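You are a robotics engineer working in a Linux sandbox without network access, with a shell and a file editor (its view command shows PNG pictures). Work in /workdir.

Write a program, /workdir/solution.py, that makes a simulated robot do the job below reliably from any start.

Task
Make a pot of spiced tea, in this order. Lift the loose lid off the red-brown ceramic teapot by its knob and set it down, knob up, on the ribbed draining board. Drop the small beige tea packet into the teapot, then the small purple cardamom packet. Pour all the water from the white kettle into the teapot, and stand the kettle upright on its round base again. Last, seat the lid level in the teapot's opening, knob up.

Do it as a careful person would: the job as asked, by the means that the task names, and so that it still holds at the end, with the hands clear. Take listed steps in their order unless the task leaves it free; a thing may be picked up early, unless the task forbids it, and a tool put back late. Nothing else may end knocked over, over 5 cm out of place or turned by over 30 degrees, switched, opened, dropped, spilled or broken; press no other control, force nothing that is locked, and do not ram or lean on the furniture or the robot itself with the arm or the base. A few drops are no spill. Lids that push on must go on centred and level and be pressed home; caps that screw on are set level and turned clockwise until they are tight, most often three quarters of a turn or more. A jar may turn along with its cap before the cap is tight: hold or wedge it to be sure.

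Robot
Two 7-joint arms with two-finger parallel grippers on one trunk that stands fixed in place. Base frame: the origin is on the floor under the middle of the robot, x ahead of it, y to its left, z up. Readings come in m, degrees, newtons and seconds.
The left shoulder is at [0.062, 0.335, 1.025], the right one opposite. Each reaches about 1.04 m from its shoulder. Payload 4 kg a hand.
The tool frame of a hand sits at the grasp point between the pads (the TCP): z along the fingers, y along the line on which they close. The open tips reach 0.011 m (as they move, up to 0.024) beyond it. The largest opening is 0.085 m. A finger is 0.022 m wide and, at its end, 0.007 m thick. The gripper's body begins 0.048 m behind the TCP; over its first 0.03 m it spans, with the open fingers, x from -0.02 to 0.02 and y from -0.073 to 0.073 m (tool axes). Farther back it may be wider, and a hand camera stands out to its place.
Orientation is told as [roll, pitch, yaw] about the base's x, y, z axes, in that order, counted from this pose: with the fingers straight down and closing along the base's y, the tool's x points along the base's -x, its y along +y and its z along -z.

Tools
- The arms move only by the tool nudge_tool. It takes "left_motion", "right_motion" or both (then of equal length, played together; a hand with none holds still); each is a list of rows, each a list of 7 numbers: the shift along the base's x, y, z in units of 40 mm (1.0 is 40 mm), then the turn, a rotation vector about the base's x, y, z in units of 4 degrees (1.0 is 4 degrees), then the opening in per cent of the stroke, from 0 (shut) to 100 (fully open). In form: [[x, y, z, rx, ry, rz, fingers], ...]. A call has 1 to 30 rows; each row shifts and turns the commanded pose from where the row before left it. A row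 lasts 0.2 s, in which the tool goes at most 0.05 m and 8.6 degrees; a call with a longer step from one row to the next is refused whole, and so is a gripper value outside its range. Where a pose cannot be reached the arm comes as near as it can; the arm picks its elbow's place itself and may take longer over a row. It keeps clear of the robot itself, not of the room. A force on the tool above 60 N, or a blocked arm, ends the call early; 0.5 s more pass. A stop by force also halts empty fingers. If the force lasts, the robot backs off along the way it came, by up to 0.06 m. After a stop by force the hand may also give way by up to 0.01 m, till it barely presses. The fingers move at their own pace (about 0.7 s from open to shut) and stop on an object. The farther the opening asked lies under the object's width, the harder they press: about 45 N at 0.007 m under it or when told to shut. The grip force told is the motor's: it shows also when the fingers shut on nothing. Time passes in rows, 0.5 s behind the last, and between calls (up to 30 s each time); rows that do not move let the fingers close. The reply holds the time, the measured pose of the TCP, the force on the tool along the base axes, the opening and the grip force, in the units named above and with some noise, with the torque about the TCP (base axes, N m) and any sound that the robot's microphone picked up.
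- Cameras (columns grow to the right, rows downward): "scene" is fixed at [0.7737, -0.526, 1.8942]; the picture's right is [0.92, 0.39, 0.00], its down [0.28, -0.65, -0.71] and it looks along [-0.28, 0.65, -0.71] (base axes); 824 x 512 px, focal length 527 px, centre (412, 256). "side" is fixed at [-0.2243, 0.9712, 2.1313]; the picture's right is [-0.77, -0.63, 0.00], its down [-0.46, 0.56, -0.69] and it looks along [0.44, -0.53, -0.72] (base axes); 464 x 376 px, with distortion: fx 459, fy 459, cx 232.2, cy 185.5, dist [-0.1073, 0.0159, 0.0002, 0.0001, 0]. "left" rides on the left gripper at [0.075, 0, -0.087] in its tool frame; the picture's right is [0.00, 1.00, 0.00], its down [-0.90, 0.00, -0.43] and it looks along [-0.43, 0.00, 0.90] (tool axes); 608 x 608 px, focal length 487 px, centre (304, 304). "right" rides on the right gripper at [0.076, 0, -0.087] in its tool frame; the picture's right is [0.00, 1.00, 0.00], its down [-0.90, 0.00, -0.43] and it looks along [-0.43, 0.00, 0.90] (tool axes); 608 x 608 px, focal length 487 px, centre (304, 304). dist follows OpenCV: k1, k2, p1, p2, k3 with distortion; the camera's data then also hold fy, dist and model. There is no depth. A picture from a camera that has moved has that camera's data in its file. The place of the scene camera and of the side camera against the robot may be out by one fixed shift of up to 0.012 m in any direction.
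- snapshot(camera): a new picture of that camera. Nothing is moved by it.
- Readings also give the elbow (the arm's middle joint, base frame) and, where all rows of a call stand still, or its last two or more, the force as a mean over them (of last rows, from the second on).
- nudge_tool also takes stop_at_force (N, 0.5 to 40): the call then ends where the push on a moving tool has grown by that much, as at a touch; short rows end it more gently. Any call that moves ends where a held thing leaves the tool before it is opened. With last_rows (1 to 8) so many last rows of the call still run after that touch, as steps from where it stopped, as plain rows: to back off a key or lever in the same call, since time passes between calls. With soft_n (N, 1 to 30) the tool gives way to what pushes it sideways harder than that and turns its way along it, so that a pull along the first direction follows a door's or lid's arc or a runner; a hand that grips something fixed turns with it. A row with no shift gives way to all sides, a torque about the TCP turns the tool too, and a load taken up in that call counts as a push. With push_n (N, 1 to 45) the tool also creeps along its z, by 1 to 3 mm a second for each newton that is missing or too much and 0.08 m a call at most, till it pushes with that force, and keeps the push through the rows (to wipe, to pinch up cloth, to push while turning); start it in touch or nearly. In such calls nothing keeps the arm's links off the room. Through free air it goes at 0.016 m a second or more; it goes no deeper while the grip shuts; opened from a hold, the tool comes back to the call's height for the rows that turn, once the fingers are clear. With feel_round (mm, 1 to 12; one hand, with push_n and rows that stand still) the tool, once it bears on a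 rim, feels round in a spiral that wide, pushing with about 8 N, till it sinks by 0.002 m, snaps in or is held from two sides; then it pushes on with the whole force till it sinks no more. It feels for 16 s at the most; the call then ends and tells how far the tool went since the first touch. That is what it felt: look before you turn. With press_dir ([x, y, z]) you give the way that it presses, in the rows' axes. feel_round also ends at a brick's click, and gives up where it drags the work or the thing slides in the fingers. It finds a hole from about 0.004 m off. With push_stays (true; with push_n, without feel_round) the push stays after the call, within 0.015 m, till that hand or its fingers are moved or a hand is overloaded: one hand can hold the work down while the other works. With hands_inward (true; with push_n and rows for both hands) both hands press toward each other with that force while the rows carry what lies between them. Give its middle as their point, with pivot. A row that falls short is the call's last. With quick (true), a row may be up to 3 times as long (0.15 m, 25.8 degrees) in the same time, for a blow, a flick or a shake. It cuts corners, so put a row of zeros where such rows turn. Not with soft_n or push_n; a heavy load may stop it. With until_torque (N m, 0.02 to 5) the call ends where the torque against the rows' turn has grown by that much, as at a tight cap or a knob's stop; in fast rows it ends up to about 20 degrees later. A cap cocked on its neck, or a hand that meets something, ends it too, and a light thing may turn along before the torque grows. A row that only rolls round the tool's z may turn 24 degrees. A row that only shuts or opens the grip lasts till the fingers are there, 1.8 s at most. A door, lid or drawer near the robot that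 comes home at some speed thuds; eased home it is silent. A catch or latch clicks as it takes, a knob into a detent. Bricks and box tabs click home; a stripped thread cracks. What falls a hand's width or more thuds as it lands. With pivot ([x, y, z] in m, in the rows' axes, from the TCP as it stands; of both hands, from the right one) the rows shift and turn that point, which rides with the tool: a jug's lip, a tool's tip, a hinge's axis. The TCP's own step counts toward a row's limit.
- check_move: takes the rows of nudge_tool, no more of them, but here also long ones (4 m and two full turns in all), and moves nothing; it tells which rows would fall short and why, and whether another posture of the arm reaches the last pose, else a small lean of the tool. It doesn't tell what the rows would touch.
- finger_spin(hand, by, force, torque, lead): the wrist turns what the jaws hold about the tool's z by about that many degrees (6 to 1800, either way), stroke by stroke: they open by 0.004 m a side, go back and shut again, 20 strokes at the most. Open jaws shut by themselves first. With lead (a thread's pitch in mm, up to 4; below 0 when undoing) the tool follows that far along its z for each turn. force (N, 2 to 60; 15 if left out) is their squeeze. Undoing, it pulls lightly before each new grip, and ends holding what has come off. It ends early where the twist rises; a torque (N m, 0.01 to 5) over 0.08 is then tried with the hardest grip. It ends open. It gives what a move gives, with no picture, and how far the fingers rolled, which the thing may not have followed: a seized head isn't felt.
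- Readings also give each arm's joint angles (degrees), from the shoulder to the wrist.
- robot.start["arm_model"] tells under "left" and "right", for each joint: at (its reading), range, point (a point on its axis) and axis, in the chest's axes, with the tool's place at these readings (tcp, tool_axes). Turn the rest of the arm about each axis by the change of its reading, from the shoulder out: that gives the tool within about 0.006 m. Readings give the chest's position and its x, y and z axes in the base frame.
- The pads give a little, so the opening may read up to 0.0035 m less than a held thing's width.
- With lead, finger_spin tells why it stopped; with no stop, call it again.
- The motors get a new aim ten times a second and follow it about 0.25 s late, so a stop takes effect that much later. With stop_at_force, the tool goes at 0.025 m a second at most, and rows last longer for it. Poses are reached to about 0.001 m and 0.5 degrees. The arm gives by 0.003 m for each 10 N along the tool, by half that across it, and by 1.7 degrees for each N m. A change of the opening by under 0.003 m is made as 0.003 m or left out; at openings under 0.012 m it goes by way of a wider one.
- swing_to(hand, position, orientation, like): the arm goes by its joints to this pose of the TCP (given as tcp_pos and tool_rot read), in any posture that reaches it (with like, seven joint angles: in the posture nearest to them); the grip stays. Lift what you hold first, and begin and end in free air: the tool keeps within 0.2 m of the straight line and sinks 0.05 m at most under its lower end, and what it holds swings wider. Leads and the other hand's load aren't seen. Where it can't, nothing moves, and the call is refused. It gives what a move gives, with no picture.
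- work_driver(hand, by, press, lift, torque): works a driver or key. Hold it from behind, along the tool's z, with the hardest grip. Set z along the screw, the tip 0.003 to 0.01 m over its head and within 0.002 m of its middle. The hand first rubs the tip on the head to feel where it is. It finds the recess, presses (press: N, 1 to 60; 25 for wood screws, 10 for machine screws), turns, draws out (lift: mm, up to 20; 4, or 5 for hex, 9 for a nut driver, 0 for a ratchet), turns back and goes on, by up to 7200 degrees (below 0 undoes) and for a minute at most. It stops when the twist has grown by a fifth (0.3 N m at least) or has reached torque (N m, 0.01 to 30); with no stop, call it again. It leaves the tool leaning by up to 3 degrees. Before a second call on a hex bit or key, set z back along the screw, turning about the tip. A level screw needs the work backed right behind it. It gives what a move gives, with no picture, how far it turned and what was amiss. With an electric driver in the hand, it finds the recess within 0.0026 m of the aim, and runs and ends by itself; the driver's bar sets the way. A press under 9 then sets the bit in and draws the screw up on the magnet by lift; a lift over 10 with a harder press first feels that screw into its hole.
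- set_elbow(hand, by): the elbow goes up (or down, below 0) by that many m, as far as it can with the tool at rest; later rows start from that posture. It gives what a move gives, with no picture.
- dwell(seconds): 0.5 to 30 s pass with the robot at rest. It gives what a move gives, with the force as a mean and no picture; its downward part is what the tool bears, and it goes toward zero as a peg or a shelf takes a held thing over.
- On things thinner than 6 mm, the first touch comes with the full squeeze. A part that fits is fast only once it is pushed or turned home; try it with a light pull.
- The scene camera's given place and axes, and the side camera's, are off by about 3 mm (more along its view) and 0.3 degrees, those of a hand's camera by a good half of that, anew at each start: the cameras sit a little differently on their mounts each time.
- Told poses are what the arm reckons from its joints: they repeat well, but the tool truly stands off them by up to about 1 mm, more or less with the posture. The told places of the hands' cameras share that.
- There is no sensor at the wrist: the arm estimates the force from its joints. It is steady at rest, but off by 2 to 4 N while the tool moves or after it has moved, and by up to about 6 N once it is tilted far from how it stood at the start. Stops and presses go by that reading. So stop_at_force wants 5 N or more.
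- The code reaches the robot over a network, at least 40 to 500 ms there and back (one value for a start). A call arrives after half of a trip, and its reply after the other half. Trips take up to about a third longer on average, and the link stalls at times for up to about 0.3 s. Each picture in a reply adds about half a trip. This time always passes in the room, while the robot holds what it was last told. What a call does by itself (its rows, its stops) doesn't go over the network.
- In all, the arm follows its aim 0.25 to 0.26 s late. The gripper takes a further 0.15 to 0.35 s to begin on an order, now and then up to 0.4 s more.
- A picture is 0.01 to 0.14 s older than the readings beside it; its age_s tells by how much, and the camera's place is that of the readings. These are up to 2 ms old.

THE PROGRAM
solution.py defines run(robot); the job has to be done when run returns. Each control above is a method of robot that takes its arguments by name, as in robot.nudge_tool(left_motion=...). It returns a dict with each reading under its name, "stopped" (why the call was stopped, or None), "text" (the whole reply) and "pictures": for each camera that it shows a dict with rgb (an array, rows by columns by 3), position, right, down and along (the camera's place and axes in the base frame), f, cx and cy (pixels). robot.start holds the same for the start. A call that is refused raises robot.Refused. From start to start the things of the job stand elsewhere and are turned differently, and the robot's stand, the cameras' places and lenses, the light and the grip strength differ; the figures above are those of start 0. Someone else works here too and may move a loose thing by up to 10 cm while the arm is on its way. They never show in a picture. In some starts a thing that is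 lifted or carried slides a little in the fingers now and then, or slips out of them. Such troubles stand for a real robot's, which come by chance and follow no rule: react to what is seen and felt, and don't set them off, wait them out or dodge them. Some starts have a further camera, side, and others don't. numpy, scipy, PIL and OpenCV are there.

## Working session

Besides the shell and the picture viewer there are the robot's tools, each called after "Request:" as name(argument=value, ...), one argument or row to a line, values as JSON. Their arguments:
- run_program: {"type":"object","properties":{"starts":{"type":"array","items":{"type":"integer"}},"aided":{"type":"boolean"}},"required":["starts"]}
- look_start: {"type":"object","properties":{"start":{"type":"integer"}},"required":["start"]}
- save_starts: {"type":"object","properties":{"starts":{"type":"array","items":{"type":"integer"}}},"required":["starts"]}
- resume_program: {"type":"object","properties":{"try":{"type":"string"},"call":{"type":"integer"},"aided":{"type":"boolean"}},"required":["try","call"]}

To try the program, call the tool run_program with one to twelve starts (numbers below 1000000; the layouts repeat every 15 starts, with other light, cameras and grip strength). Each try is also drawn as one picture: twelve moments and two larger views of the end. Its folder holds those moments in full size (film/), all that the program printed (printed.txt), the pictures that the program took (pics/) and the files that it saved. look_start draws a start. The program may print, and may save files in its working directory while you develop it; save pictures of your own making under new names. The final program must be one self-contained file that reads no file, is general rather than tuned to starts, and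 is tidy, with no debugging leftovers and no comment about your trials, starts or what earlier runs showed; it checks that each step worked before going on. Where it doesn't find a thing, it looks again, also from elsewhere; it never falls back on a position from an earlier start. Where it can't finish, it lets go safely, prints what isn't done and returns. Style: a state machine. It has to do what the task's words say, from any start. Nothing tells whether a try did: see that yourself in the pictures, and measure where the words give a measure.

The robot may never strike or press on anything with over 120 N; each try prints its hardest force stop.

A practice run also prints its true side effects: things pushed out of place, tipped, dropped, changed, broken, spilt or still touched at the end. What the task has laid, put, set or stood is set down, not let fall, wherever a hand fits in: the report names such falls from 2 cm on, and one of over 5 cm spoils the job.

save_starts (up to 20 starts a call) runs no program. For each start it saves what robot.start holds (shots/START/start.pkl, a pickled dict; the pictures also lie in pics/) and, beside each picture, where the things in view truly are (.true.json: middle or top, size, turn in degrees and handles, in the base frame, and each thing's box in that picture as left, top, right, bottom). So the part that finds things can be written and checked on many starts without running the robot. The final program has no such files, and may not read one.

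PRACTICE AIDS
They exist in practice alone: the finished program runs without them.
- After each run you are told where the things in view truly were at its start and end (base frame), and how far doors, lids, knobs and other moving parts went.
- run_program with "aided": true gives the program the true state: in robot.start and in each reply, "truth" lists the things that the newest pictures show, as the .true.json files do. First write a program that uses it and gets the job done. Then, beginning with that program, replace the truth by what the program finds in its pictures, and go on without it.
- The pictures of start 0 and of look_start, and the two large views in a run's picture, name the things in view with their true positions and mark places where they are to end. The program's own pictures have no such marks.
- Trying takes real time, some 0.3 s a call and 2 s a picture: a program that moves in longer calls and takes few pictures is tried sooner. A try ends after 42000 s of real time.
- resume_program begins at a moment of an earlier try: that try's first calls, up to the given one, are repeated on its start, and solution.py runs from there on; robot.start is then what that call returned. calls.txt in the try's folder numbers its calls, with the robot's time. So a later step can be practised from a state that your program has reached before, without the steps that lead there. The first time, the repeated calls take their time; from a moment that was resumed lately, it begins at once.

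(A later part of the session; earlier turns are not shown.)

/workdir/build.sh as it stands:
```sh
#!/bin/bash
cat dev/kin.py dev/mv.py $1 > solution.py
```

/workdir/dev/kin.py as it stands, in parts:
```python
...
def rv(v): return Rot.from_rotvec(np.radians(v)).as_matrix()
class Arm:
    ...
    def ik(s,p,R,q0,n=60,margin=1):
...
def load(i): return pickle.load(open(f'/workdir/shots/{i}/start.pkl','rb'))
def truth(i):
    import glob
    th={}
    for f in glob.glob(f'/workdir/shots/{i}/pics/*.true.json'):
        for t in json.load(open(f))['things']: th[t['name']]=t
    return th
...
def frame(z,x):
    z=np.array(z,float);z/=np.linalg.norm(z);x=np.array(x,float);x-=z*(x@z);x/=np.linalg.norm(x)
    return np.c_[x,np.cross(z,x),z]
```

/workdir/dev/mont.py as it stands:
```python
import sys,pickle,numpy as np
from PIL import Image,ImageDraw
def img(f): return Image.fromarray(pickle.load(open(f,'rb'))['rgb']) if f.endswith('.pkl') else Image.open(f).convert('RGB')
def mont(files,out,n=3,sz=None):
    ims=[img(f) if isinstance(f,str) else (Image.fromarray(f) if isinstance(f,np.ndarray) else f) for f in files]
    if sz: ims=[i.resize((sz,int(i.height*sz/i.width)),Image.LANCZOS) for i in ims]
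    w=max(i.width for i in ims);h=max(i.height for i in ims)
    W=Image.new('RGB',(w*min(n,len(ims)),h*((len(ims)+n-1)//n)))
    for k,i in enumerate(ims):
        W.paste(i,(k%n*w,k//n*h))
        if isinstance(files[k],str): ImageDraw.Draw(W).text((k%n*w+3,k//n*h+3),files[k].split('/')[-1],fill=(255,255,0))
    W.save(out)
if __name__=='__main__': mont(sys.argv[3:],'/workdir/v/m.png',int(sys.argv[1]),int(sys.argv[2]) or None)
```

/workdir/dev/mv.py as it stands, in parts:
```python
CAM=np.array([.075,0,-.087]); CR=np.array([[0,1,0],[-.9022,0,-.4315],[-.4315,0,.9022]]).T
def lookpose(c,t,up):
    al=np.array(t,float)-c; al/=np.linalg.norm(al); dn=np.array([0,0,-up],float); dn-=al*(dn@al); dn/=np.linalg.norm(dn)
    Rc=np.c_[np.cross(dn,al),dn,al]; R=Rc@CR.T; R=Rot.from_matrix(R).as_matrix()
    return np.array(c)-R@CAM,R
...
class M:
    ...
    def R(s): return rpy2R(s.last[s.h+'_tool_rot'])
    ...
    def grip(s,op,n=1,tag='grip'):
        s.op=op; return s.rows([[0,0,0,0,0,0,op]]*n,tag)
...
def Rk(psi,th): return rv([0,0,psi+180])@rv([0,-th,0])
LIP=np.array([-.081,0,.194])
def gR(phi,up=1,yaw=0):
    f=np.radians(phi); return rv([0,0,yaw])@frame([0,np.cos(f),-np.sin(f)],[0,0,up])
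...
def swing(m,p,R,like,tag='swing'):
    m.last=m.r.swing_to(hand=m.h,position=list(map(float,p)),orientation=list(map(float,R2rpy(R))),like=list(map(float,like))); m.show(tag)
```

View /workdir/v/m.png

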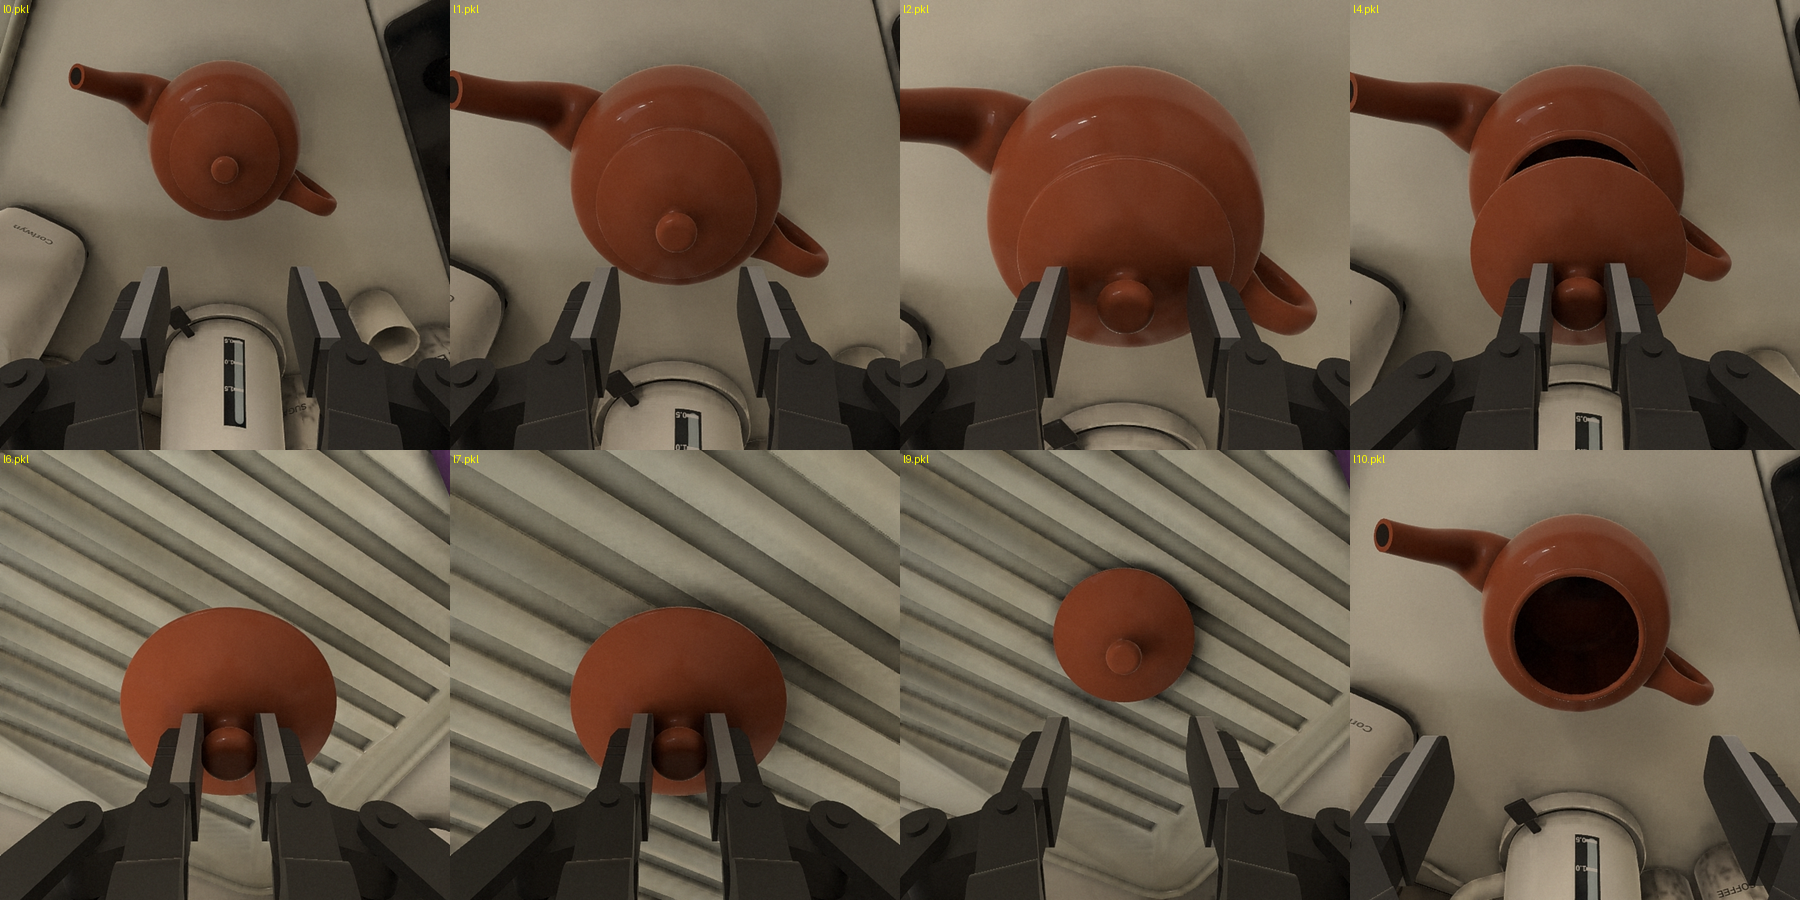

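```bash
cd /workdir && ls runs/005_start0/*.pkl; python3 dev/mont.py 4 450 runs/005_start0/{h0,h60,o60}.pkl runs/003_start0/{pre,closed}.pkl runs/002_start0/{b0,b1,b2}.pkl
```

```text
runs/005_start0/h0.pkl
runs/005_start0/h60.pkl
runs/005_start0/o60.pkl
runs/005_start0/sc60.pkl
runs/005_start0/sd60.pkl
```

View /workdir/v/m.png

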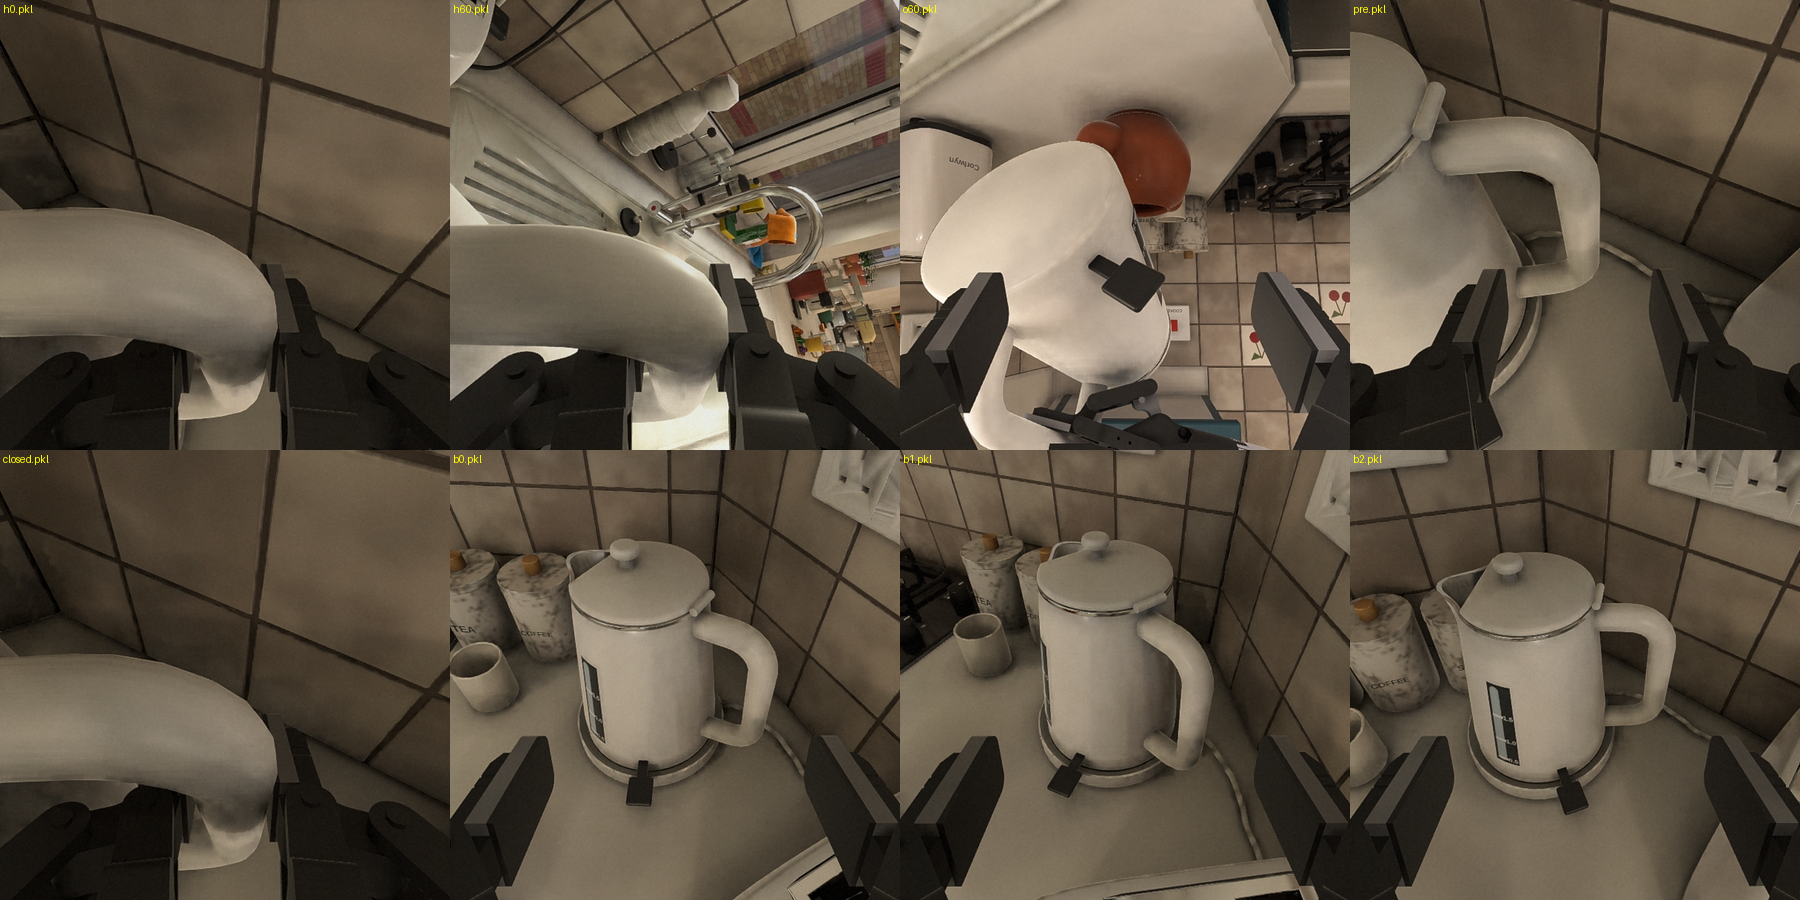

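```bash
cd /workdir && cat > t7.py <<'E'
import sys; sys.path.insert(0,'dev')
from kin import *
def tool(az,lean):
    a=np.radians(az);l=np.radians(lean);d=np.array([np.cos(a),np.sin(a),0]);up=np.array([0,0,1.])
    return frame(d*np.sin(l)-up*np.cos(l),d*np.cos(l)+up*np.sin(l))
A=Arm(load(0));S=np.array([.062,.335,1.025])
for i in range(15):
    t=truth(i);o=np.array(t['draining board']['top'])-[.5,.085,.918]
    s=f"{i:2d} o{o[:2].round(2)} pot {(np.array(t['teapot lid']['centre'])-o)[:2].round(2)} {t['teapot']['yaw']:5.0f}"
    for n in('assam packet','cardamom packet'):
        c=np.array(t[n]['centre']);s+=f" | {(c-o)[:2].round(2)} {t[n]['yaw']:5.0f} "
        for k in range(4):
            az=(t[n]['yaw']+90*k+180)%360-180;R=tool(az,25);p=c-R[:,2]*.02
            q,e=A.ik(p,R,[0,20,0,90,0,70,np.clip(-az,-150,150)],n=200)
            d=np.linalg.norm(p-R[:,2]*.309-S)
            if e<1e-3: s+=f"{az:.0f}{'*' if k%2 else ''}:{d:.2f} "
    print(s)
E
python3 t7.py
```

```text
 0 o[0. 0.] pot [0.4  0.49]    90 | [0.43 0.  ]    58 58:0.57 148*:0.66 -122:0.53 -32*:0.41  | [0.37 0.17]  -114 -114:0.42 -24*:0.29 66:0.44 156*:0.53 
 1 o[0.1  0.05] pot [0.36 0.41]   -37 | [0.61 0.17]   161 -109*:0.72 -19:0.56 71*:0.68  | [0.51 0.07]   -77 -77:0.56 13*:0.52 103:0.71 
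 2 o[ 0.1  -0.05] pot [0.36 0.45]    -3 | [ 0.63 -0.01]  -123 -33*:0.67  | [ 0.34 -0.02]   157 -113*:0.55 -23:0.48 67*:0.66 
 3 o[0. 0.] pot [0.36 0.42]   -39 | [0.61 0.  ]   -42 -42:0.55 48*:0.66 -132*:0.71  | [0.33 0.17]   -10 -10:0.28 80*:0.44 170:0.49 -100*:0.36 
 4 o[0.05 0.05] pot [0.36 0.37]  -166 | [0.65 0.  ]  -151 -61*:0.62 29:0.65  | [0.37 0.08]    58 58:0.47 148*:0.58 -122:0.48 -32*:0.34 
 5 o[0.05 0.  ] pot [0.35 0.44]   -19 | [0.55 0.03]   -67 -67:0.55 23*:0.58  | [0.44 0.09]   -25 -25:0.41 65*:0.56 155:0.67 -115*:0.54 
 6 o[0.05 0.  ] pot [0.38 0.46]   -97 | [0.67 0.22]    71 71:0.69 -109:0.73 -19*:0.57  | [0.45 0.05]   151 151:0.69 -119*:0.56 -29:0.43 61*:0.58 
 7 o[ 0.1  -0.05] pot [0.32 0.41]    86 | [0.44 0.16]   -43 -43:0.45 47*:0.54 137:0.69 -133*:0.62  | [0.32 0.14]   -98 -98:0.44 -8*:0.37 82:0.54 172*:0.59 
 8 o[0.1 0. ] pot [0.37 0.42]   -79 | [0.36 0.1 ]   131 131:0.63 -139*:0.56 -49:0.39 41*:0.48  | [0.54 0.11]  -102 -102:0.64 -12*:0.52 78:0.68 
 9 o[0.05 0.  ] pot [0.33 0.36]    -8 | [0.44 0.13]   -50 -50:0.40 40*:0.48 130:0.63 -140*:0.58  | [ 0.38 -0.  ]   -23 -23:0.42 67*:0.60 157:0.66 -113*:0.51 
10 o[0.05 0.  ] pot [0.39 0.45]    74 | [0.69 0.21]  -121 -31*:0.60 59:0.69  | [0.46 0.15]    11 11:0.43 101*:0.61 -169:0.64 -79*:0.47 
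11 o[0.1 0. ] pot [0.39 0.5 ]   107 | [0.61 0.23]   179 -91*:0.68 -1:0.56 89*:0.72  | [0.47 0.22]   -14 -14:0.43 76*:0.57 166:0.69 -104*:0.58 
12 o[0.1 0. ] pot [0.36 0.43]  -109 | [0.69 0.08]    56 -34*:0.67  | [0.39 0.13]    82 82:0.57 172*:0.64 -98:0.49 -8*:0.39 
13 o[0. 0.] pot [0.35 0.43]   -96 | [0.41 0.09]    25 25:0.43 115*:0.59 -155:0.55 -65*:0.37  | [0.48 0.2 ]   171 171:0.61 -99*:0.49 -9:0.36 81*:0.52 
14 o[0.05 0.  ] pot [0.34 0.47]  -111 | [0.6  0.17]    74 74:0.66 -106:0.66 -16*:0.51  | [0.37 0.04]   121 121:0.63 -149*:0.56 -59:0.39 31*:0.48 
```

```bash
cd /workdir && cat > e6.py <<'E'
UP=np.array([0,0,1.]);SH=np.array([.062,.335,1.025])
def hd(az): a=np.radians(az); return np.array([np.cos(a),np.sin(a),0])
def tool(az,lean):
    l=np.radians(lean);d=hd(az)
    return frame(d*np.sin(l)-UP*np.cos(l),d*np.cos(l)+UP*np.sin(l))
def reach(w): return .024-.057*(1-np.sqrt(1-(w/.114-.1045)**2))
def run(robot):
    m=M(robot);A=Arm(robot.start);TR={t['name']:t for t in robot.start['truth']};cnt=[0]
    def show(tag=''):
        l=m.last
        if l['stopped'] or tag.startswith('!'): print(tag,'t',l['time_s'],'p',l['left_tcp_pos'],'F',l['left_contact_force'],'w',l['left_width'],l['left_grip_force'],'q',np.round(l['left_joint angles']),'stop',l['stopped'],flush=True)
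    m.show=show
    def snap(tag,cam='left'):
        cnt[0]+=1;r=robot.snapshot(camera=cam);c=r['pictures'][cam]
        for t in r.get('truth',[]):
            o=TR.get(t['name'])
            if o and 'centre' in t and any(k in t['name'] for k in('teapot','packet','kettle')) and t['name']!=held[0]:
                d=np.linalg.norm(np.array(o['centre'])-t['centre'])
                if d>.003: print('   moved',tag,t['name'],o['centre'],'->',t['centre'],t['yaw'],t['tilt'],'hand',m.p)
            TR[t['name']]=t
        pickle.dump(dict(c,truth=dict(TR),seen=[t['name'] for t in r.get('truth',[])],p=m.p,R=m.R,w=m.last['left_width']),open(f'{cnt[0]:02d}_{tag}.pkl','wb'))
    held=[None]
    C=lambda n:np.array(TR[n]['centre'])
    def cam(c,az,l): R=tool(az,l); return np.array(c)-R@CAM,R
    def go(p,R=None,**kw):
        m.go(p,R,**kw)
        if not m.last['stopped'] and np.linalg.norm(m.p-p)>.004: print('SHORT',p,m.p,m.q)
    p,R=cam((.33,.42,1.37),0,35);swing(m,p,R,A.ik(p,R,[0,0,0,90,0,80,0])[0],'!home');snap('spot')
    go(*cam((.38,.08,1.37),0,35),v=.045);snap('sboard')
    B=np.array(TR['draining board']['top']);o=B-[.5,.085,.918]
    def take_lid():
        for k in range(3):
            c=C('teapot lid');foot=c[2]-.02
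            go([c[0],c[1],foot+.05+.10],tool(0,0),op=60,v=.045);snap('lidhi')
            if np.linalg.norm(C('teapot lid')-c)>.003: continue
            go([c[0],c[1],foot+.05+.035]);snap('lidlo')
            if np.linalg.norm(C('teapot lid')-c)>.003: continue
            go([c[0],c[1],foot+.0495],v=.015);m.grip(0,1,'!lid');held[0]='teapot lid'
            go(m.p+UP*.06,v=.02);return
    take_lid()
    g=[np.array([x,y,0])+o for x in np.arange(.40,.56,.02) for y in np.arange(.02,.17,.02)]
    s=max(g,key=lambda s:min(np.linalg.norm((s-C(n))[:2]) for n in('assam packet','cardamom packet')))
    go(s+UP*1.13,v=.03);go(s+UP*1.0,v=.03);snap('lidheld');print('lid in hand',C('teapot lid')-m.p)
    go(s+UP*.973,v=.015);m.go(s+UP*.9665,v=.002,stop_at_force=8,tag='!set');m.grip(60,1);held[0]=None;TR['teapot lid']['centre']=list(s+UP*.938)
    go(s+UP*1.07,v=.03);snap('lidset')
    for n in('assam packet','cardamom packet'):
        for k in range(4):
            c=C(n);opts=[]
            for j in range(4):
                az=(TR[n]['yaw']+90*j+180)%360-180;R=tool(az,25);p=c-R[:,2]*.02
                q,e=A.ik(p,R,[0,20,0,90,0,70,np.clip(-az,-150,150)],n=200);d=np.linalg.norm(p-R[:,2]*.309-SH)
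                pts=p+np.array([[0,.073,-.06],[0,-.073,-.06],[.1,0,-.087]])@R.T
                if e<1e-3 and d<.715 and abs(q[6])<150: opts.append((abs(d-.5)+10*max(0,pts[:,1].max()-o[1]-.27),az,.05 if j%2 else .058))
            _,az,w=min(opts);R=tool(az,25);L=.108-w
            tip=np.array([c[0],c[1],.918+.0066])-.006*hd(az);p=tip-R[:,2]*reach(w)
            op=(w+.02)/.00085
            go([*m.p[:2],max(m.p[2],1.1)]);go(p+UP*.16,R,op=op,v=.045,w=8);snap('pkhi')
            if np.linalg.norm(C(n)-c)>.003: continue
            go(p+UP*.045);snap('pklo')
            if np.linalg.norm(C(n)-c)>.003: continue
            go(p,v=.015);m.grip((w-.003)/.00085,1,f'!{n} az{az} w{w}');held[0]=n
            go(p+UP*.06,v=.02);snap('pkheld');show('!lifted');print('  in hand',(C(n)-m.p)@m.R,'tilt',TR[n]['tilt'],'plan',(c-p)@R);break
        go([*m.p[:2],1.16]);pot=C('teapot')
        mouth=lambda:np.array([*(C('teapot')+.004*hd(TR['teapot']['yaw']))[:2],1.029])
        go(mouth()+UP*.13,tool(-90,0),v=.045,w=8);snap('mouth')
        R2=tool(-90,-45);ct=(c-p)@R
        p2=mouth()+UP*(L/2*.94+.0024-.012)-R2@ct
        go(p2+UP*.04,R2,w=8);snap('predrop');go(p2,v=.015,tag='!drop');m.grip((w+.015)/.00085,2);
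        go(p2+UP*.05);go(mouth()+UP*.1+hd(90)*.075,tool(-90,0),op=100,w=8);snap('inpot');print('  dropped',C(n)-mouth(),TR[n]['tilt'])
    held[0]=None
    go(*cam((.48,.42,1.30),40,65),v=.045,w=8);snap('k0')
    O=np.array([.674,.651,.926])+o;G=np.array([.123,0,.135]);g=rv([0,-3,0])@gR(30);Gc=G+g[:,2]*.004;K0=Rk(120,0)
    p,R=lookpose(O+K0@[.07,-.24,.29],O+K0@[.03,0,.07],1);go(p,R,tag='!k1');snap('k1')
    R=K0@g;p=O+K0@G
    pre=p-R[:,2]*.10;q,e=A.ik(pre,R,[-36,19,-39,107,95,33,-101]);m.op=60
    go(pre,R,tag='!pre');snap('kpre')
    go(p-R[:,2]*.04,R,v=.02);snap('knear')
    go(O+K0@Gc,R,v=.02);m.grip(0,1,'!kettle');snap('kclosed');held[0]='kettle'
    def K(o,Rr,**kw): go(o+Rr@Gc,Rr@g,**kw)
    def ktruth(tag):
        for cm in('side','scene'):
            if cm in robot.start['pictures']:
                snap(tag+cm,cm);t=TR['kettle'];Rr=m.R@g.T;print('  ',tag,'kettle err',(np.array(t['centre'])-(m.p-Rr@Gc+Rr@[.032,0,.098]))@Rr,t['tilt'],t['yaw'],'w',m.last['left_width']);break
    K(O+[0,0,.04],K0,v=.01,tag='!lift');snap('klift');ktruth('klift')
    K(O+[-.1,-.08,.14],K0,v=.025)
    sp=(TR['teapot']['yaw']+180)%360;psi=max((60,70,80,90),key=lambda a:min(40,abs((a+180-sp+180)%360-180))-abs(a-80)*.1);tp=mouth()
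    def at(th,h,b): R=Rk(psi,th); return tp+[0,0,h]-b*hd(psi)-R@LIP,R
    W=((15,.23,.04),(30,.17,.03),(45,.115,.02),(55,.08,.015))
    for a in W: K(*at(*a),v=.025,w=4)
    show(f'!psi{psi}');snap('k55');ktruth('k55');snap('k55scene','scene')
    for a in W[-2::-1]: K(*at(*a),v=.025,w=4)
    K(O+[-.1,-.08,.14],K0,v=.025,w=4);K(O+[0,0,.03],K0,v=.025);snap('kback');ktruth('kback')
    K(O+[0,0,.008],K0,v=.01);m.go(O+K0@Gc-UP*.006,v=.002,stop_at_force=15,tag='!kset');print('  set err',m.p-(O+K0@Gc))
    m.grip(60,1);go(pre,R,v=.02);snap('kdone');held[0]=None;print('  kettle',C('kettle')-O,TR['kettle']['yaw'],TR['kettle']['tilt'])
    go(m.p+[-.08,-.08,.08]);go([.45,.3,1.2],tool(0,0),w=8,tag='!away')
    take_lid();snap('lidheld2');d=C('teapot lid')-m.p;print('lid in hand',d)
    go([*m.p[:2],1.14]);go(mouth()+UP*.12+hd(-90)*.0+hd(0)*-.07,v=.035);snap('mouth2')
    t=mouth()+UP*.01-d;go(t+UP*.03);go(t+UP*.014,v=.01);m.go(t-UP*.002,v=.002,stop_at_force=8,tag='!seat');print('  seat err',m.p-t)
    m.grip(60,1);go(m.p+UP*.1);snap('end');print('  lid',C('teapot lid')-mouth(),TR['teapot lid']['tilt']);show('!end')
E
./build.sh e6.py
```

```text
(no output)
```

Request:
run_program(
  starts=[1,6],
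  aided=true,
)

```text
start 1: the program crashed; ended at 92 s after 70 calls; force stops 0; side effects: kettle is still touched; picture: runs/008_start1/film.png
truly, at the start (base frame, m): teapot lid middle [0.463, 0.46, 1.039], turned -37.0 degrees; draining board top [0.6, 0.135, 0.918], turned 0.0 degrees; assam packet middle [0.711, 0.218, 0.925], turned 161.0 degrees; teapot middle [0.46, 0.462, 0.969], turned -37.0 degrees; cardamom packet middle [0.612, 0.12, 0.925], turned -77.0 degrees; kettle middle [0.79, 0.673, 1.024], turned -60.0 degrees; tap spout middle [0.736, -0.161, 1.179], turned to 0.0 degrees (shut 0.0, open 72.0)
truly, at the end (base frame, m): teapot lid middle [0.499, 0.21, 0.938], turned -37.0 degrees; draining board top [0.6, 0.135, 0.918], turned 0.0 degrees; assam packet middle [0.464, 0.469, 0.925], turned 84.0 degrees; teapot middle [0.46, 0.462, 0.969], turned -37.0 degrees; cardamom packet middle [0.473, 0.462, 0.939], turned 164.0 degrees; kettle middle [0.79, 0.672, 1.063], turned -60.0 degrees; kettle lid middle [0.776, 0.696, 1.164], turned to -0.0 degrees (shut 0.0, open 82.0); kettle switch middle [0.72, 0.602, 0.987], turned to 0.0 degrees (shut 0.0, open 14.0); toaster middle [0.805, 0.417, 0.995], turned 0.0 degrees; kettle cord middle [0.902, 0.436, 0.971]; kettle base middle [0.774, 0.701, 0.921], turned -60.0 degrees; toaster lever middle [0.805, 0.389, 1.032], slid to -0.0 (shut 0.0, open 0.068); sugar caddy lid middle [0.792, 0.846, 1.04], turned -33.0 degrees; kettle plug middle [0.921, 0.339, 1.2], turned -90.0 degrees; toaster browning dial middle [0.835, 0.352, 0.944], turned to 100.0 degrees (shut 0.0, open 250.0); sugar caddy middle [0.792, 0.846, 0.967], turned -33.0 degrees
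truly, parts that move: tap spout turns from 0 (shut) to 72 (open) degrees: 0 at the start, 0 to 0 on the way, 0 at the end; gas hob front left knob turns from 0 (shut) to 160 (open) degrees: 0 at the start, 0 to 0 on the way, 0 at the end; kettle switch turns from 0 (shut) to 14 (open) degrees: 0 at the start, 0 to 0 on the way, 0 at the end; toaster lever slides from 0 (shut) to 68 (open) mm: -0 at the start, -0 to -0 on the way, -0 at the end; kettle lid turns from 0 (shut) to 82 (open) degrees: -0 at the start, -0 to -0 on the way, -0 at the end; corner cupboard drawer slides from 0 (shut) to 390 (open) mm: 0 at the start, 0 to 0 on the way, 0 at the end; gas hob back left knob turns from 0 (shut) to 160 (open) degrees: 0 at the start, 0 to 0 on the way, 0 at the end; toaster browning dial turns from 0 (shut) to 250 (open) degrees: 100 at the start, 100 to 100 on the way, 100 at the end
085 0.1 q [ -4. -28.  16.  96.  -4.  78.  20.] stop None
!lid t 19.3 p [0.4637, 0.4603, 1.0686] F [0.4, -0.4, 0.7] w 0.0195 38.9 q [-37.  18. -26.  83.   7.  81.  11.] stop None
lid in hand [-0.0007 -0.0007 -0.0298]
!set t 27.5 p [0.5002, 0.2099, 0.9675] F [1.3, 1.1, 1.3] w 0.0195 38.5 q [ -6.  27. -31.  90.  14.  66. -28.] stop None
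!assam packet az-19.0 w0.058 t 38.1 p [0.6974, 0.2224, 0.9421] F [0.3, -0.2, -0.1] w 0.0573 10.6 q [-11.  39. -32.  82.  25.  40.  -7.] stop None
!lifted t 39.3 p [0.6977, 0.2222, 1.0014] F [1.1, -0.7, -1.9] w 0.0573 10.2 q [-12.  36. -34.  76.  22.  49.  -4.] stop None
  in hand [0.0065 0.0003 0.0222] tilt 0 plan [0.0056 0.     0.0213]
!drop t 48.6 p [0.4633, 0.4486, 1.0609] F [1.5, 2.2, 2.8] w 0.0573 10.2 q [-19.  26. -46.  97.  56.  94.  50.] stop None
  dropped [ 0.0008  0.0094 -0.104 ] 0
!cardamom packet az13.0 w0.05 t 63.3 p [0.598, 0.1168, 0.9435] F [0.5, 0.3, 0.8] w 0.0495 10.3 q [ 35.  30.   7.  92.  20.  41. -55.] stop None
!lifted t 64.5 p [0.5977, 0.1176, 1.0033] F [1.0, -0.5, 0.0] w 0.0495 9.8 q [ 34.  26.   6.  86.  18.  50. -51.] stop None
  in hand [0.0055 0.0007 0.0227] tilt 0 plan [0.0056 0.     0.0229]
!drop t 73.1 p [0.4634, 0.4473, 1.0665] F [1.1, 0.9, 4.0] w 0.0495 10.2 q [  7.  19. -10.  98.  47.  83.  60.] stop None
  dropped [ 0.0098  0.0024 -0.09  ] 0
!k1 t 83.9 p [0.6492, 0.5582, 1.1191] F [0.4, 0.8, 3.5] w 0.0846 0.1 q [-146.  -30. -118.  113.  -19.  -17.  -12.] stop None
!pre t 85.8 p [0.7594, 0.5541, 1.1111] F [0.1, 0.3, 3.2] w 0.0507 0.0 q [-175.  -29. -150.   88.  -16.    6.   -3.] stop None
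!kettle t 90.2 p [0.8389, 0.5964, 1.0587] F [-0.6, 0.9, 3.6] w 0.0222 38.8 q [-176.  -46. -137.   73.  -68.   16.   37.] stop None
!lift t 92.2 p [0.8393, 0.5949, 1.0978] F [1.6, 0.6, -8.3] w 0.0226 39.1 q [-172.  -47. -128.   69.  -62.   23.   27.] stop None
Traceback (most recent call last):
  File "solution.py", line 202, in run
    K(O+[0,0,.04],K0,v=.01,tag='!lift');snap('klift');ktruth('klift')
                                        ~~~~^^^^^^^^^
  File "solution.py", line 137, in snap
    if d>.003: print('   moved',tag,t['name'],o['centre'],'->',t['centre'],t['yaw'],t['tilt'],'hand',m.p)
                                                                           ~^^^^^^^
KeyError: 'yaw'

start 6: the program crashed; ended at 97 s after 70 calls; force stops 0; side effects: kettle is still touched; picture: runs/008_start6/film.png
truly, at the start (base frame, m): teapot lid middle [0.426, 0.463, 1.039], turned -97.0 degrees; draining board top [0.55, 0.085, 0.918], turned 0.0 degrees; assam packet middle [0.722, 0.219, 0.925], turned 71.0 degrees; teapot middle [0.426, 0.467, 0.969], turned -97.0 degrees; cardamom packet middle [0.497, 0.053, 0.925], turned 151.0 degrees; kettle middle [0.74, 0.623, 1.024], turned -60.0 degrees; tap spout middle [0.686, -0.211, 1.179], turned to 0.0 degrees (shut 0.0, open 72.0)
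truly, at the end (base frame, m): teapot lid middle [0.59, 0.16, 0.938], turned -102.0 degrees; draining board top [0.55, 0.085, 0.918], turned 0.0 degrees; assam packet middle [0.41, 0.464, 0.943], turned -96.0 degrees; teapot middle [0.426, 0.467, 0.969], turned -97.0 degrees; cardamom packet middle [0.452, 0.464, 0.943], turned 82.0 degrees; kettle middle [0.741, 0.621, 1.06], turned -60.0 degrees; kettle lid middle [0.727, 0.646, 1.161], turned to -0.0 degrees (shut 0.0, open 82.0); kettle switch middle [0.67, 0.551, 0.985], turned to 0.0 degrees (shut 0.0, open 14.0); corner socket third switch middle [0.882, 0.462, 1.241], turned to 20.0 degrees (shut 0.0, open 20.0); toaster middle [0.755, 0.367, 0.995], turned 0.0 degrees; kettle cord middle [0.852, 0.386, 0.971]; kettle base middle [0.724, 0.651, 0.921], turned -60.0 degrees; toaster lever middle [0.755, 0.339, 1.032], slid to -0.0 (shut 0.0, open 0.068); sugar caddy lid middle [0.742, 0.796, 1.04], turned -33.0 degrees; kettle plug middle [0.871, 0.289, 1.2], turned -90.0 degrees; toaster browning dial middle [0.785, 0.302, 0.944], turned to 100.0 degrees (shut 0.0, open 250.0)
truly, parts that move: tap spout turns from 0 (shut) to 72 (open) degrees: 0 at the start, 0 to 0 on the way, 0 at the end; gas hob front left knob turns from 0 (shut) to 160 (open) degrees: 0 at the start, 0 to 0 on the way, 0 at the end; kettle switch turns from 0 (shut) to 14 (open) degrees: 0 at the start, 0 to 0 on the way, 0 at the end; kettle lid turns from 0 (shut) to 82 (open) degrees: -0 at the start, -0 to -0 on the way, -0 at the end; toaster lever slides from 0 (shut) to 68 (open) mm: -0 at the start, -0 to -0 on the way, -0 at the end; gas hob back left knob turns from 0 (shut) to 160 (open) degrees: 0 at the start, 0 to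 0 on the way, 0 at the end; toaster cancel button slides from 0 (shut) to 2 (open) mm: -0 at the start, -0 to -0 on the way, -0 at the end; corner cupboard drawer slides from 0 (shut) to 390 (open) mm: 0 at the start, 0 to 0 on the way, 0 at the end
 [0.5894, 0.1599, 0.9673] F [-0.4, -0.3, 1.4] w 0.0191 37.9 q [  5.  39. -25.  68.  16.  76. -28.] stop None
SHORT [0.7174 0.2057 1.1019] [0.7004 0.1996 1.1022] [ 21.5  59.4  -1.6   2.2  26.  115.3 -71.4]
!assam packet az71.0 w0.058 t 41.5 p [0.7172, 0.2055, 0.9423] F [0.6, 0.3, 2.5] w 0.0611 22.0 q [ 19.  54.  -4.  44.  26.  82. -86.] stop None
!lifted t 42.8 p [0.7169, 0.2058, 1.0014] F [-0.1, 1.0, 0.3] w 0.0611 22.2 q [ 20.  53.  -4.  34.  25.  91. -82.] stop None
  in hand [ 0.0065 -0.0013  0.0214] tilt 0 plan [ 0.0056 -0.      0.0213]
SHORT [np.float64(0.7169), np.float64(0.2058), 1.16] [0.7165 0.2057 1.0795] [ 20.5  61.3  -2.    2.4  25.9 112.9 -71.5]
!drop t 53.1 p [0.4253, 0.4517, 1.0617] F [0.7, 1.8, 3.2] w 0.0611 21.3 q [ -9.  17. -30. 104.  50.  86.  53.] stop None
  dropped [-0.0155  0.001  -0.086 ] 90
!cardamom packet az-119.0 w0.05 t 67.8 p [0.5042, 0.0656, 0.9437] F [-1.1, -0.2, 1.5] w 0.0495 7.6 q [ -4.  42. -37.  79.  -2.  67.  94.] stop None
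!lifted t 69.2 p [0.5042, 0.0658, 1.0034] F [-1.9, -0.4, 1.7] w 0.0495 7.9 q [ -4.  38. -38.  73.  -3.  76.  92.] stop None
  in hand [0.0055 0.0001 0.0229] tilt 0 plan [ 0.0056 -0.      0.0229]
!drop t 77.3 p [0.4246, 0.4512, 1.0668] F [0.8, 0.8, 3.0] w 0.0495 7.3 q [ -8.  16. -29. 104.  49.  86.  54.] stop None
  dropped [ 0.0265  0.001  -0.086 ] 90
!k1 t 88.2 p [0.5991, 0.5092, 1.1201] F [3.5, 1.9, 1.3] w 0.0851 0.0 q [-127.  -28. -105.  122.  -30.  -18.   -3.] stop None
!pre t 89.9 p [0.7091, 0.5038, 1.1106] F [3.1, 1.2, 0.6] w 0.0512 0.0 q [-158.  -25. -136.   99.  -18.    4.   -4.] stop None
!kettle t 94.6 p [0.7887, 0.5461, 1.0597] F [1.8, 2.6, 1.6] w 0.0224 37.4 q [-176.  -36. -152.   87.  -19.    2.   -3.] stop None
!lift t 96.5 p [0.7892, 0.5445, 1.0972] F [2.6, 0.9, -10.8] w 0.0228 37.7 q [-174.  -34. -148.   84.  -19.    7.   -3.] stop None
Traceback (most recent call last):
  File "solution.py", line 202, in run
    K(O+[0,0,.04],K0,v=.01,tag='!lift');snap('klift');ktruth('klift')
                                        ~~~~^^^^^^^^^
  File "solution.py", line 137, in snap
    if d>.003: print('   moved',tag,t['name'],o['centre'],'->',t['centre'],t['yaw'],t['tilt'],'hand',m.p)
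                                                                           ~^^^^^^^
KeyError: 'yaw'
```

```bash
cd /workdir && ls -l --time-style=full-iso runs/008_start1/{01*,film.png} runs/008_start6/{01*,film.png} | cut -c 30-; head -5 runs/008_start1/calls.txt | cut -c1-200; ls runs/008_start1/*.pkl | wc -l; python3 dev/mont.py 6 330 runs/008_start1/*.pkl
```

```text
133 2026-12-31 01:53:16.059686369 +0000 runs/008_start1/01_spot.pkl
703 1970-01-01 00:00:00.000000000 +0000 runs/008_start1/film.png
133 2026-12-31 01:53:18.210041523 +0000 runs/008_start6/01_spot.pkl
272 1970-01-01 00:00:00.000000000 +0000 runs/008_start6/film.png
1 10.1 s swing_to
2 10.2 s snapshot
3 12.6 s nudge_tool
4 12.7 s snapshot
5 15.2 s nudge_tool
23
```

View /workdir/v/m.png

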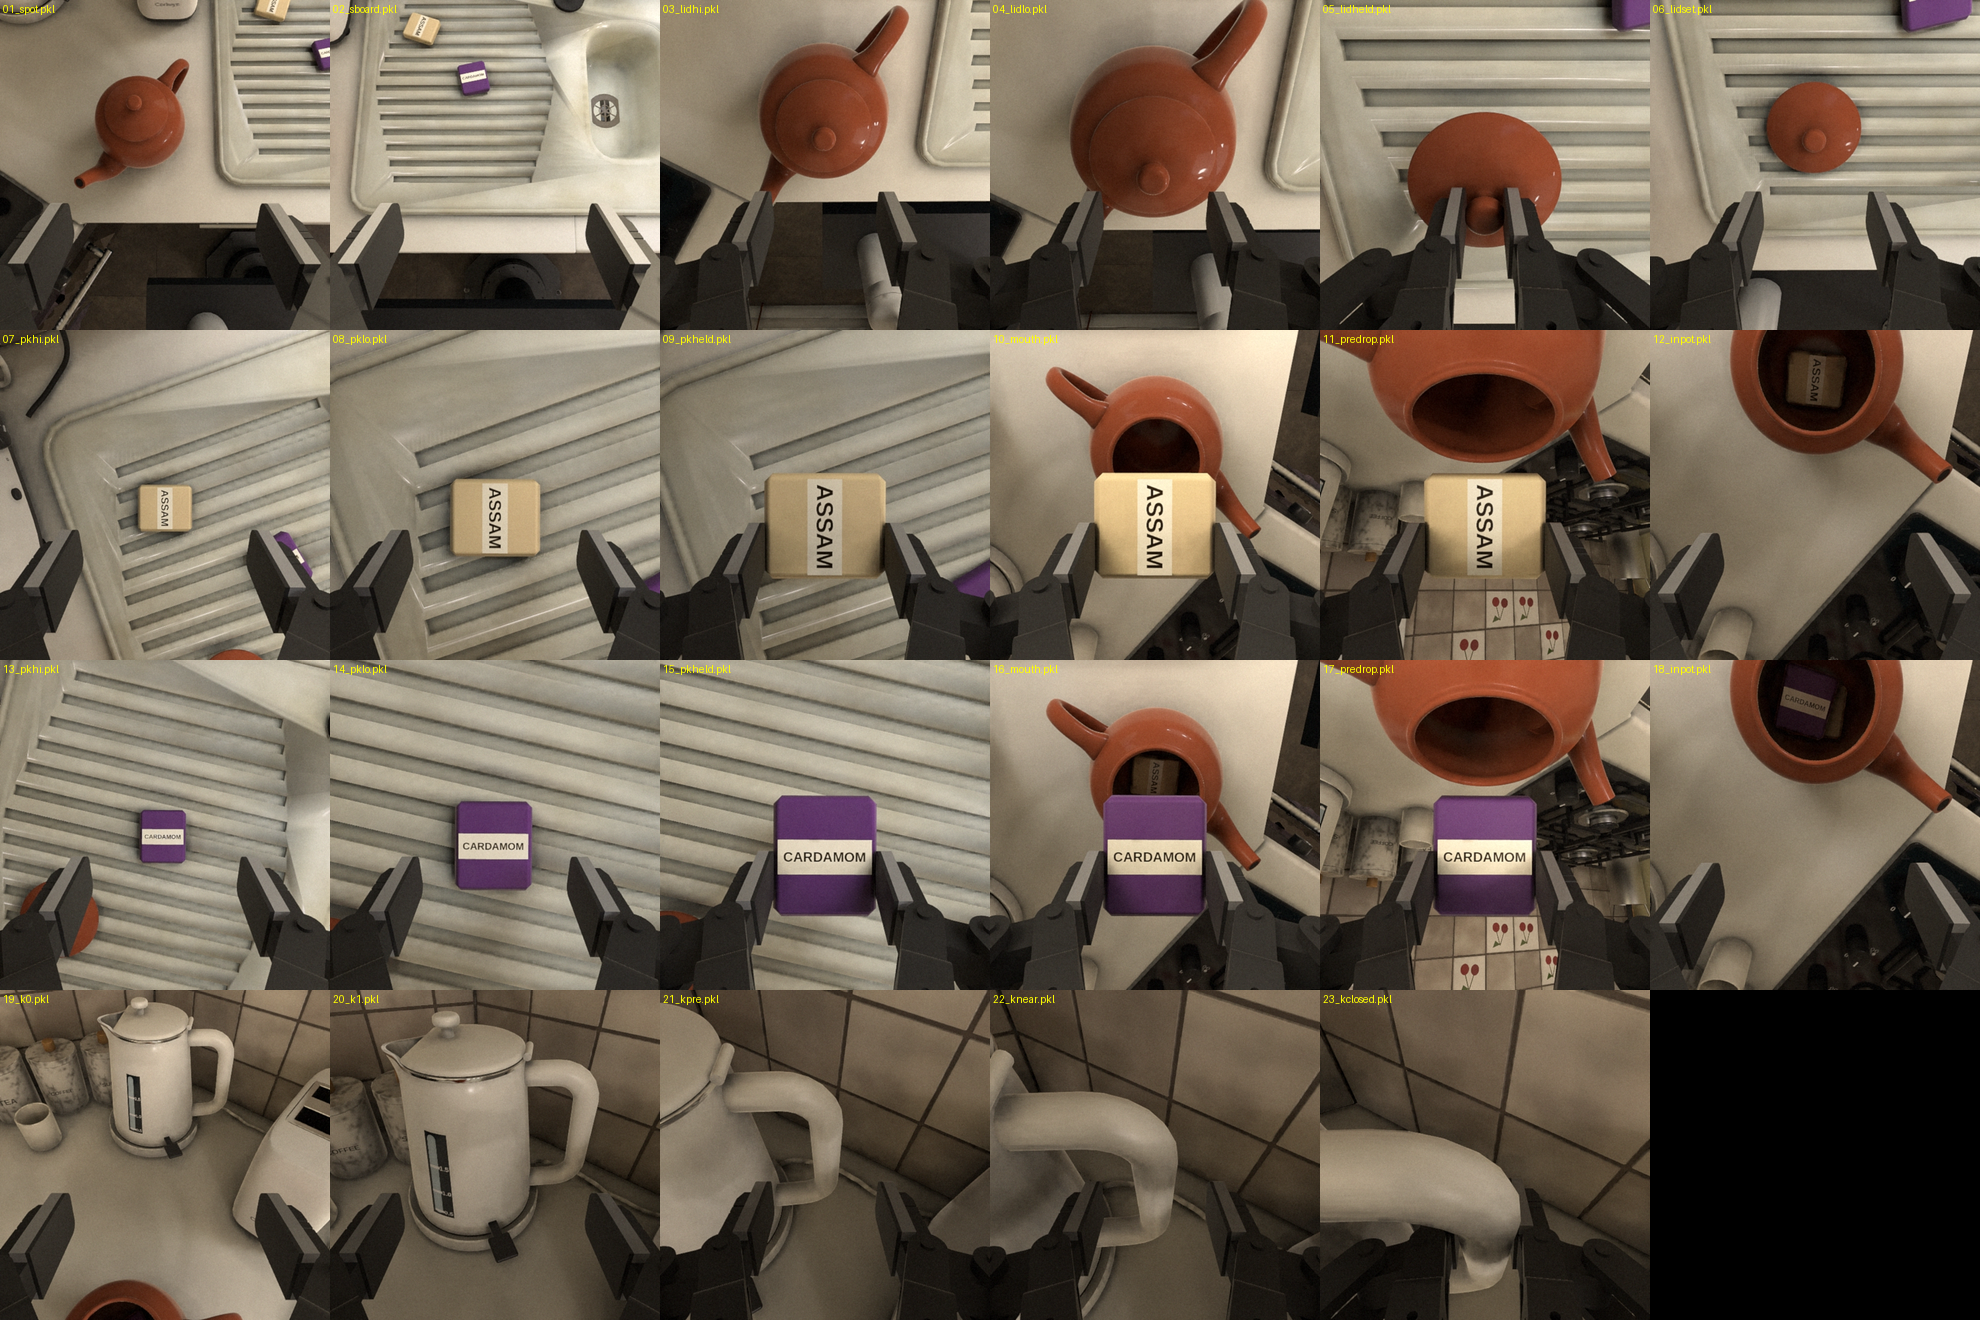

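```bash
cd /workdir && python3 - <<'E'
s=open('e6.py').read()
s=s.replace("def run(robot):\n","def run(robot):\n    import builtins\n    LOG=open('log.txt','w')\n    def print(*a,**k): builtins.print(*a,file=LOG,flush=True)\n")
s=s.replace("any(k in t['name'] for k in('teapot','packet','kettle'))","t['name'] in('teapot','teapot lid','assam packet','cardamom packet','kettle')")
s=s.replace("    p,R=cam((.33,.42,1.37),0,35);swing(m,p,R,A.ik(p,R,[0,0,0,90,0,80,0])[0],'!home');snap('spot')",
"""    def sw(p,R,tag='',like=None):
        w=p-R[:,2]*.309-SH;b=np.degrees(np.arctan2(w[1],w[0]));az=np.degrees(np.arctan2(-R[0,1],R[1,1]))+180
        az=np.degrees(np.arctan2(R[1,0]+R[1,2],R[0,0]+R[0,2]))
        swing(m,p,R,like or [-b,20,0,90,0,70,b-az],tag)
    sw(*cam((.33,.42,1.37),0,35),'!home');snap('spot')""")
s=s.replace("go(*cam((.38,.08,1.37),0,35),v=.045);snap('sboard')","sw(*cam((.42,.08,1.38),0,38),'!board');snap('sboard')")
s=s.replace("go([c[0],c[1],foot+.05+.10],tool(0,0),op=60,v=.045);snap('lidhi')","m.grip(60);sw(np.array([c[0],c[1],foot+.05+.10]),tool(0,0),'!lidhi');snap('lidhi')")
s=s.replace("d<.715","d<.70")
s=s.replace("go([*m.p[:2],max(m.p[2],1.1)]);go(p+UP*.16,R,op=op,v=.045,w=8);snap('pkhi')","m.grip(op);sw(p+UP*.08-R[:,2]*.10,R,'!pkhi');snap('pkhi')")
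s=s.replace("go(p+UP*.045);snap('pklo')","go(p-R[:,2]*.045,R);snap('pklo')").replace("go(p,v=.015);m.grip((w","go(p,R,v=.015);m.grip((w").replace("go(p+UP*.06,v=.02);snap('pkheld')","go(p-R[:,2]*.06,R,v=.02);snap('pkheld')")
s=s.replace("go([*m.p[:2],1.16]);pot=C('teapot')","go(p+UP*.08-R[:,2]*.12,R)")
s=s.replace("go(mouth()+UP*.13,tool(-90,0),v=.045,w=8);snap('mouth')","sw(mouth()+UP*.13+hd(90)*.04,tool(-90,0),'!mouth');snap('mouth')")
s=s.replace("go(mouth()+UP*.1+hd(90)*.075,tool(-90,0),op=100,w=8)","go(mouth()+UP*.1+hd(90)*.04,tool(-90,15),op=100,w=8)")
s=s.replace("go(*cam((.48,.42,1.30),40,65),v=.045,w=8);snap('k0')","KL=[-36,19,-39,107,95,33,-101];go(m.p+UP*.06);sw(*cam((.48,.42,1.33),40,72),'!k0',KL);snap('k0')")
s=s.replace("go(p,R,tag='!k1');snap('k1')","sw(p,R,'!k1',KL);snap('k1')").replace("go(pre,R,tag='!pre')","m.grip(60);sw(pre,R,'!pre',KL)")
s=s.replace("go(m.p+[-.08,-.08,.08]);go([.45,.3,1.2],tool(0,0),w=8,tag='!away')","go(m.p+[-.08,-.08,.08])")
open('e6.py','w').write(s)
E
./build.sh e6.py
```

```text
(no output)
```

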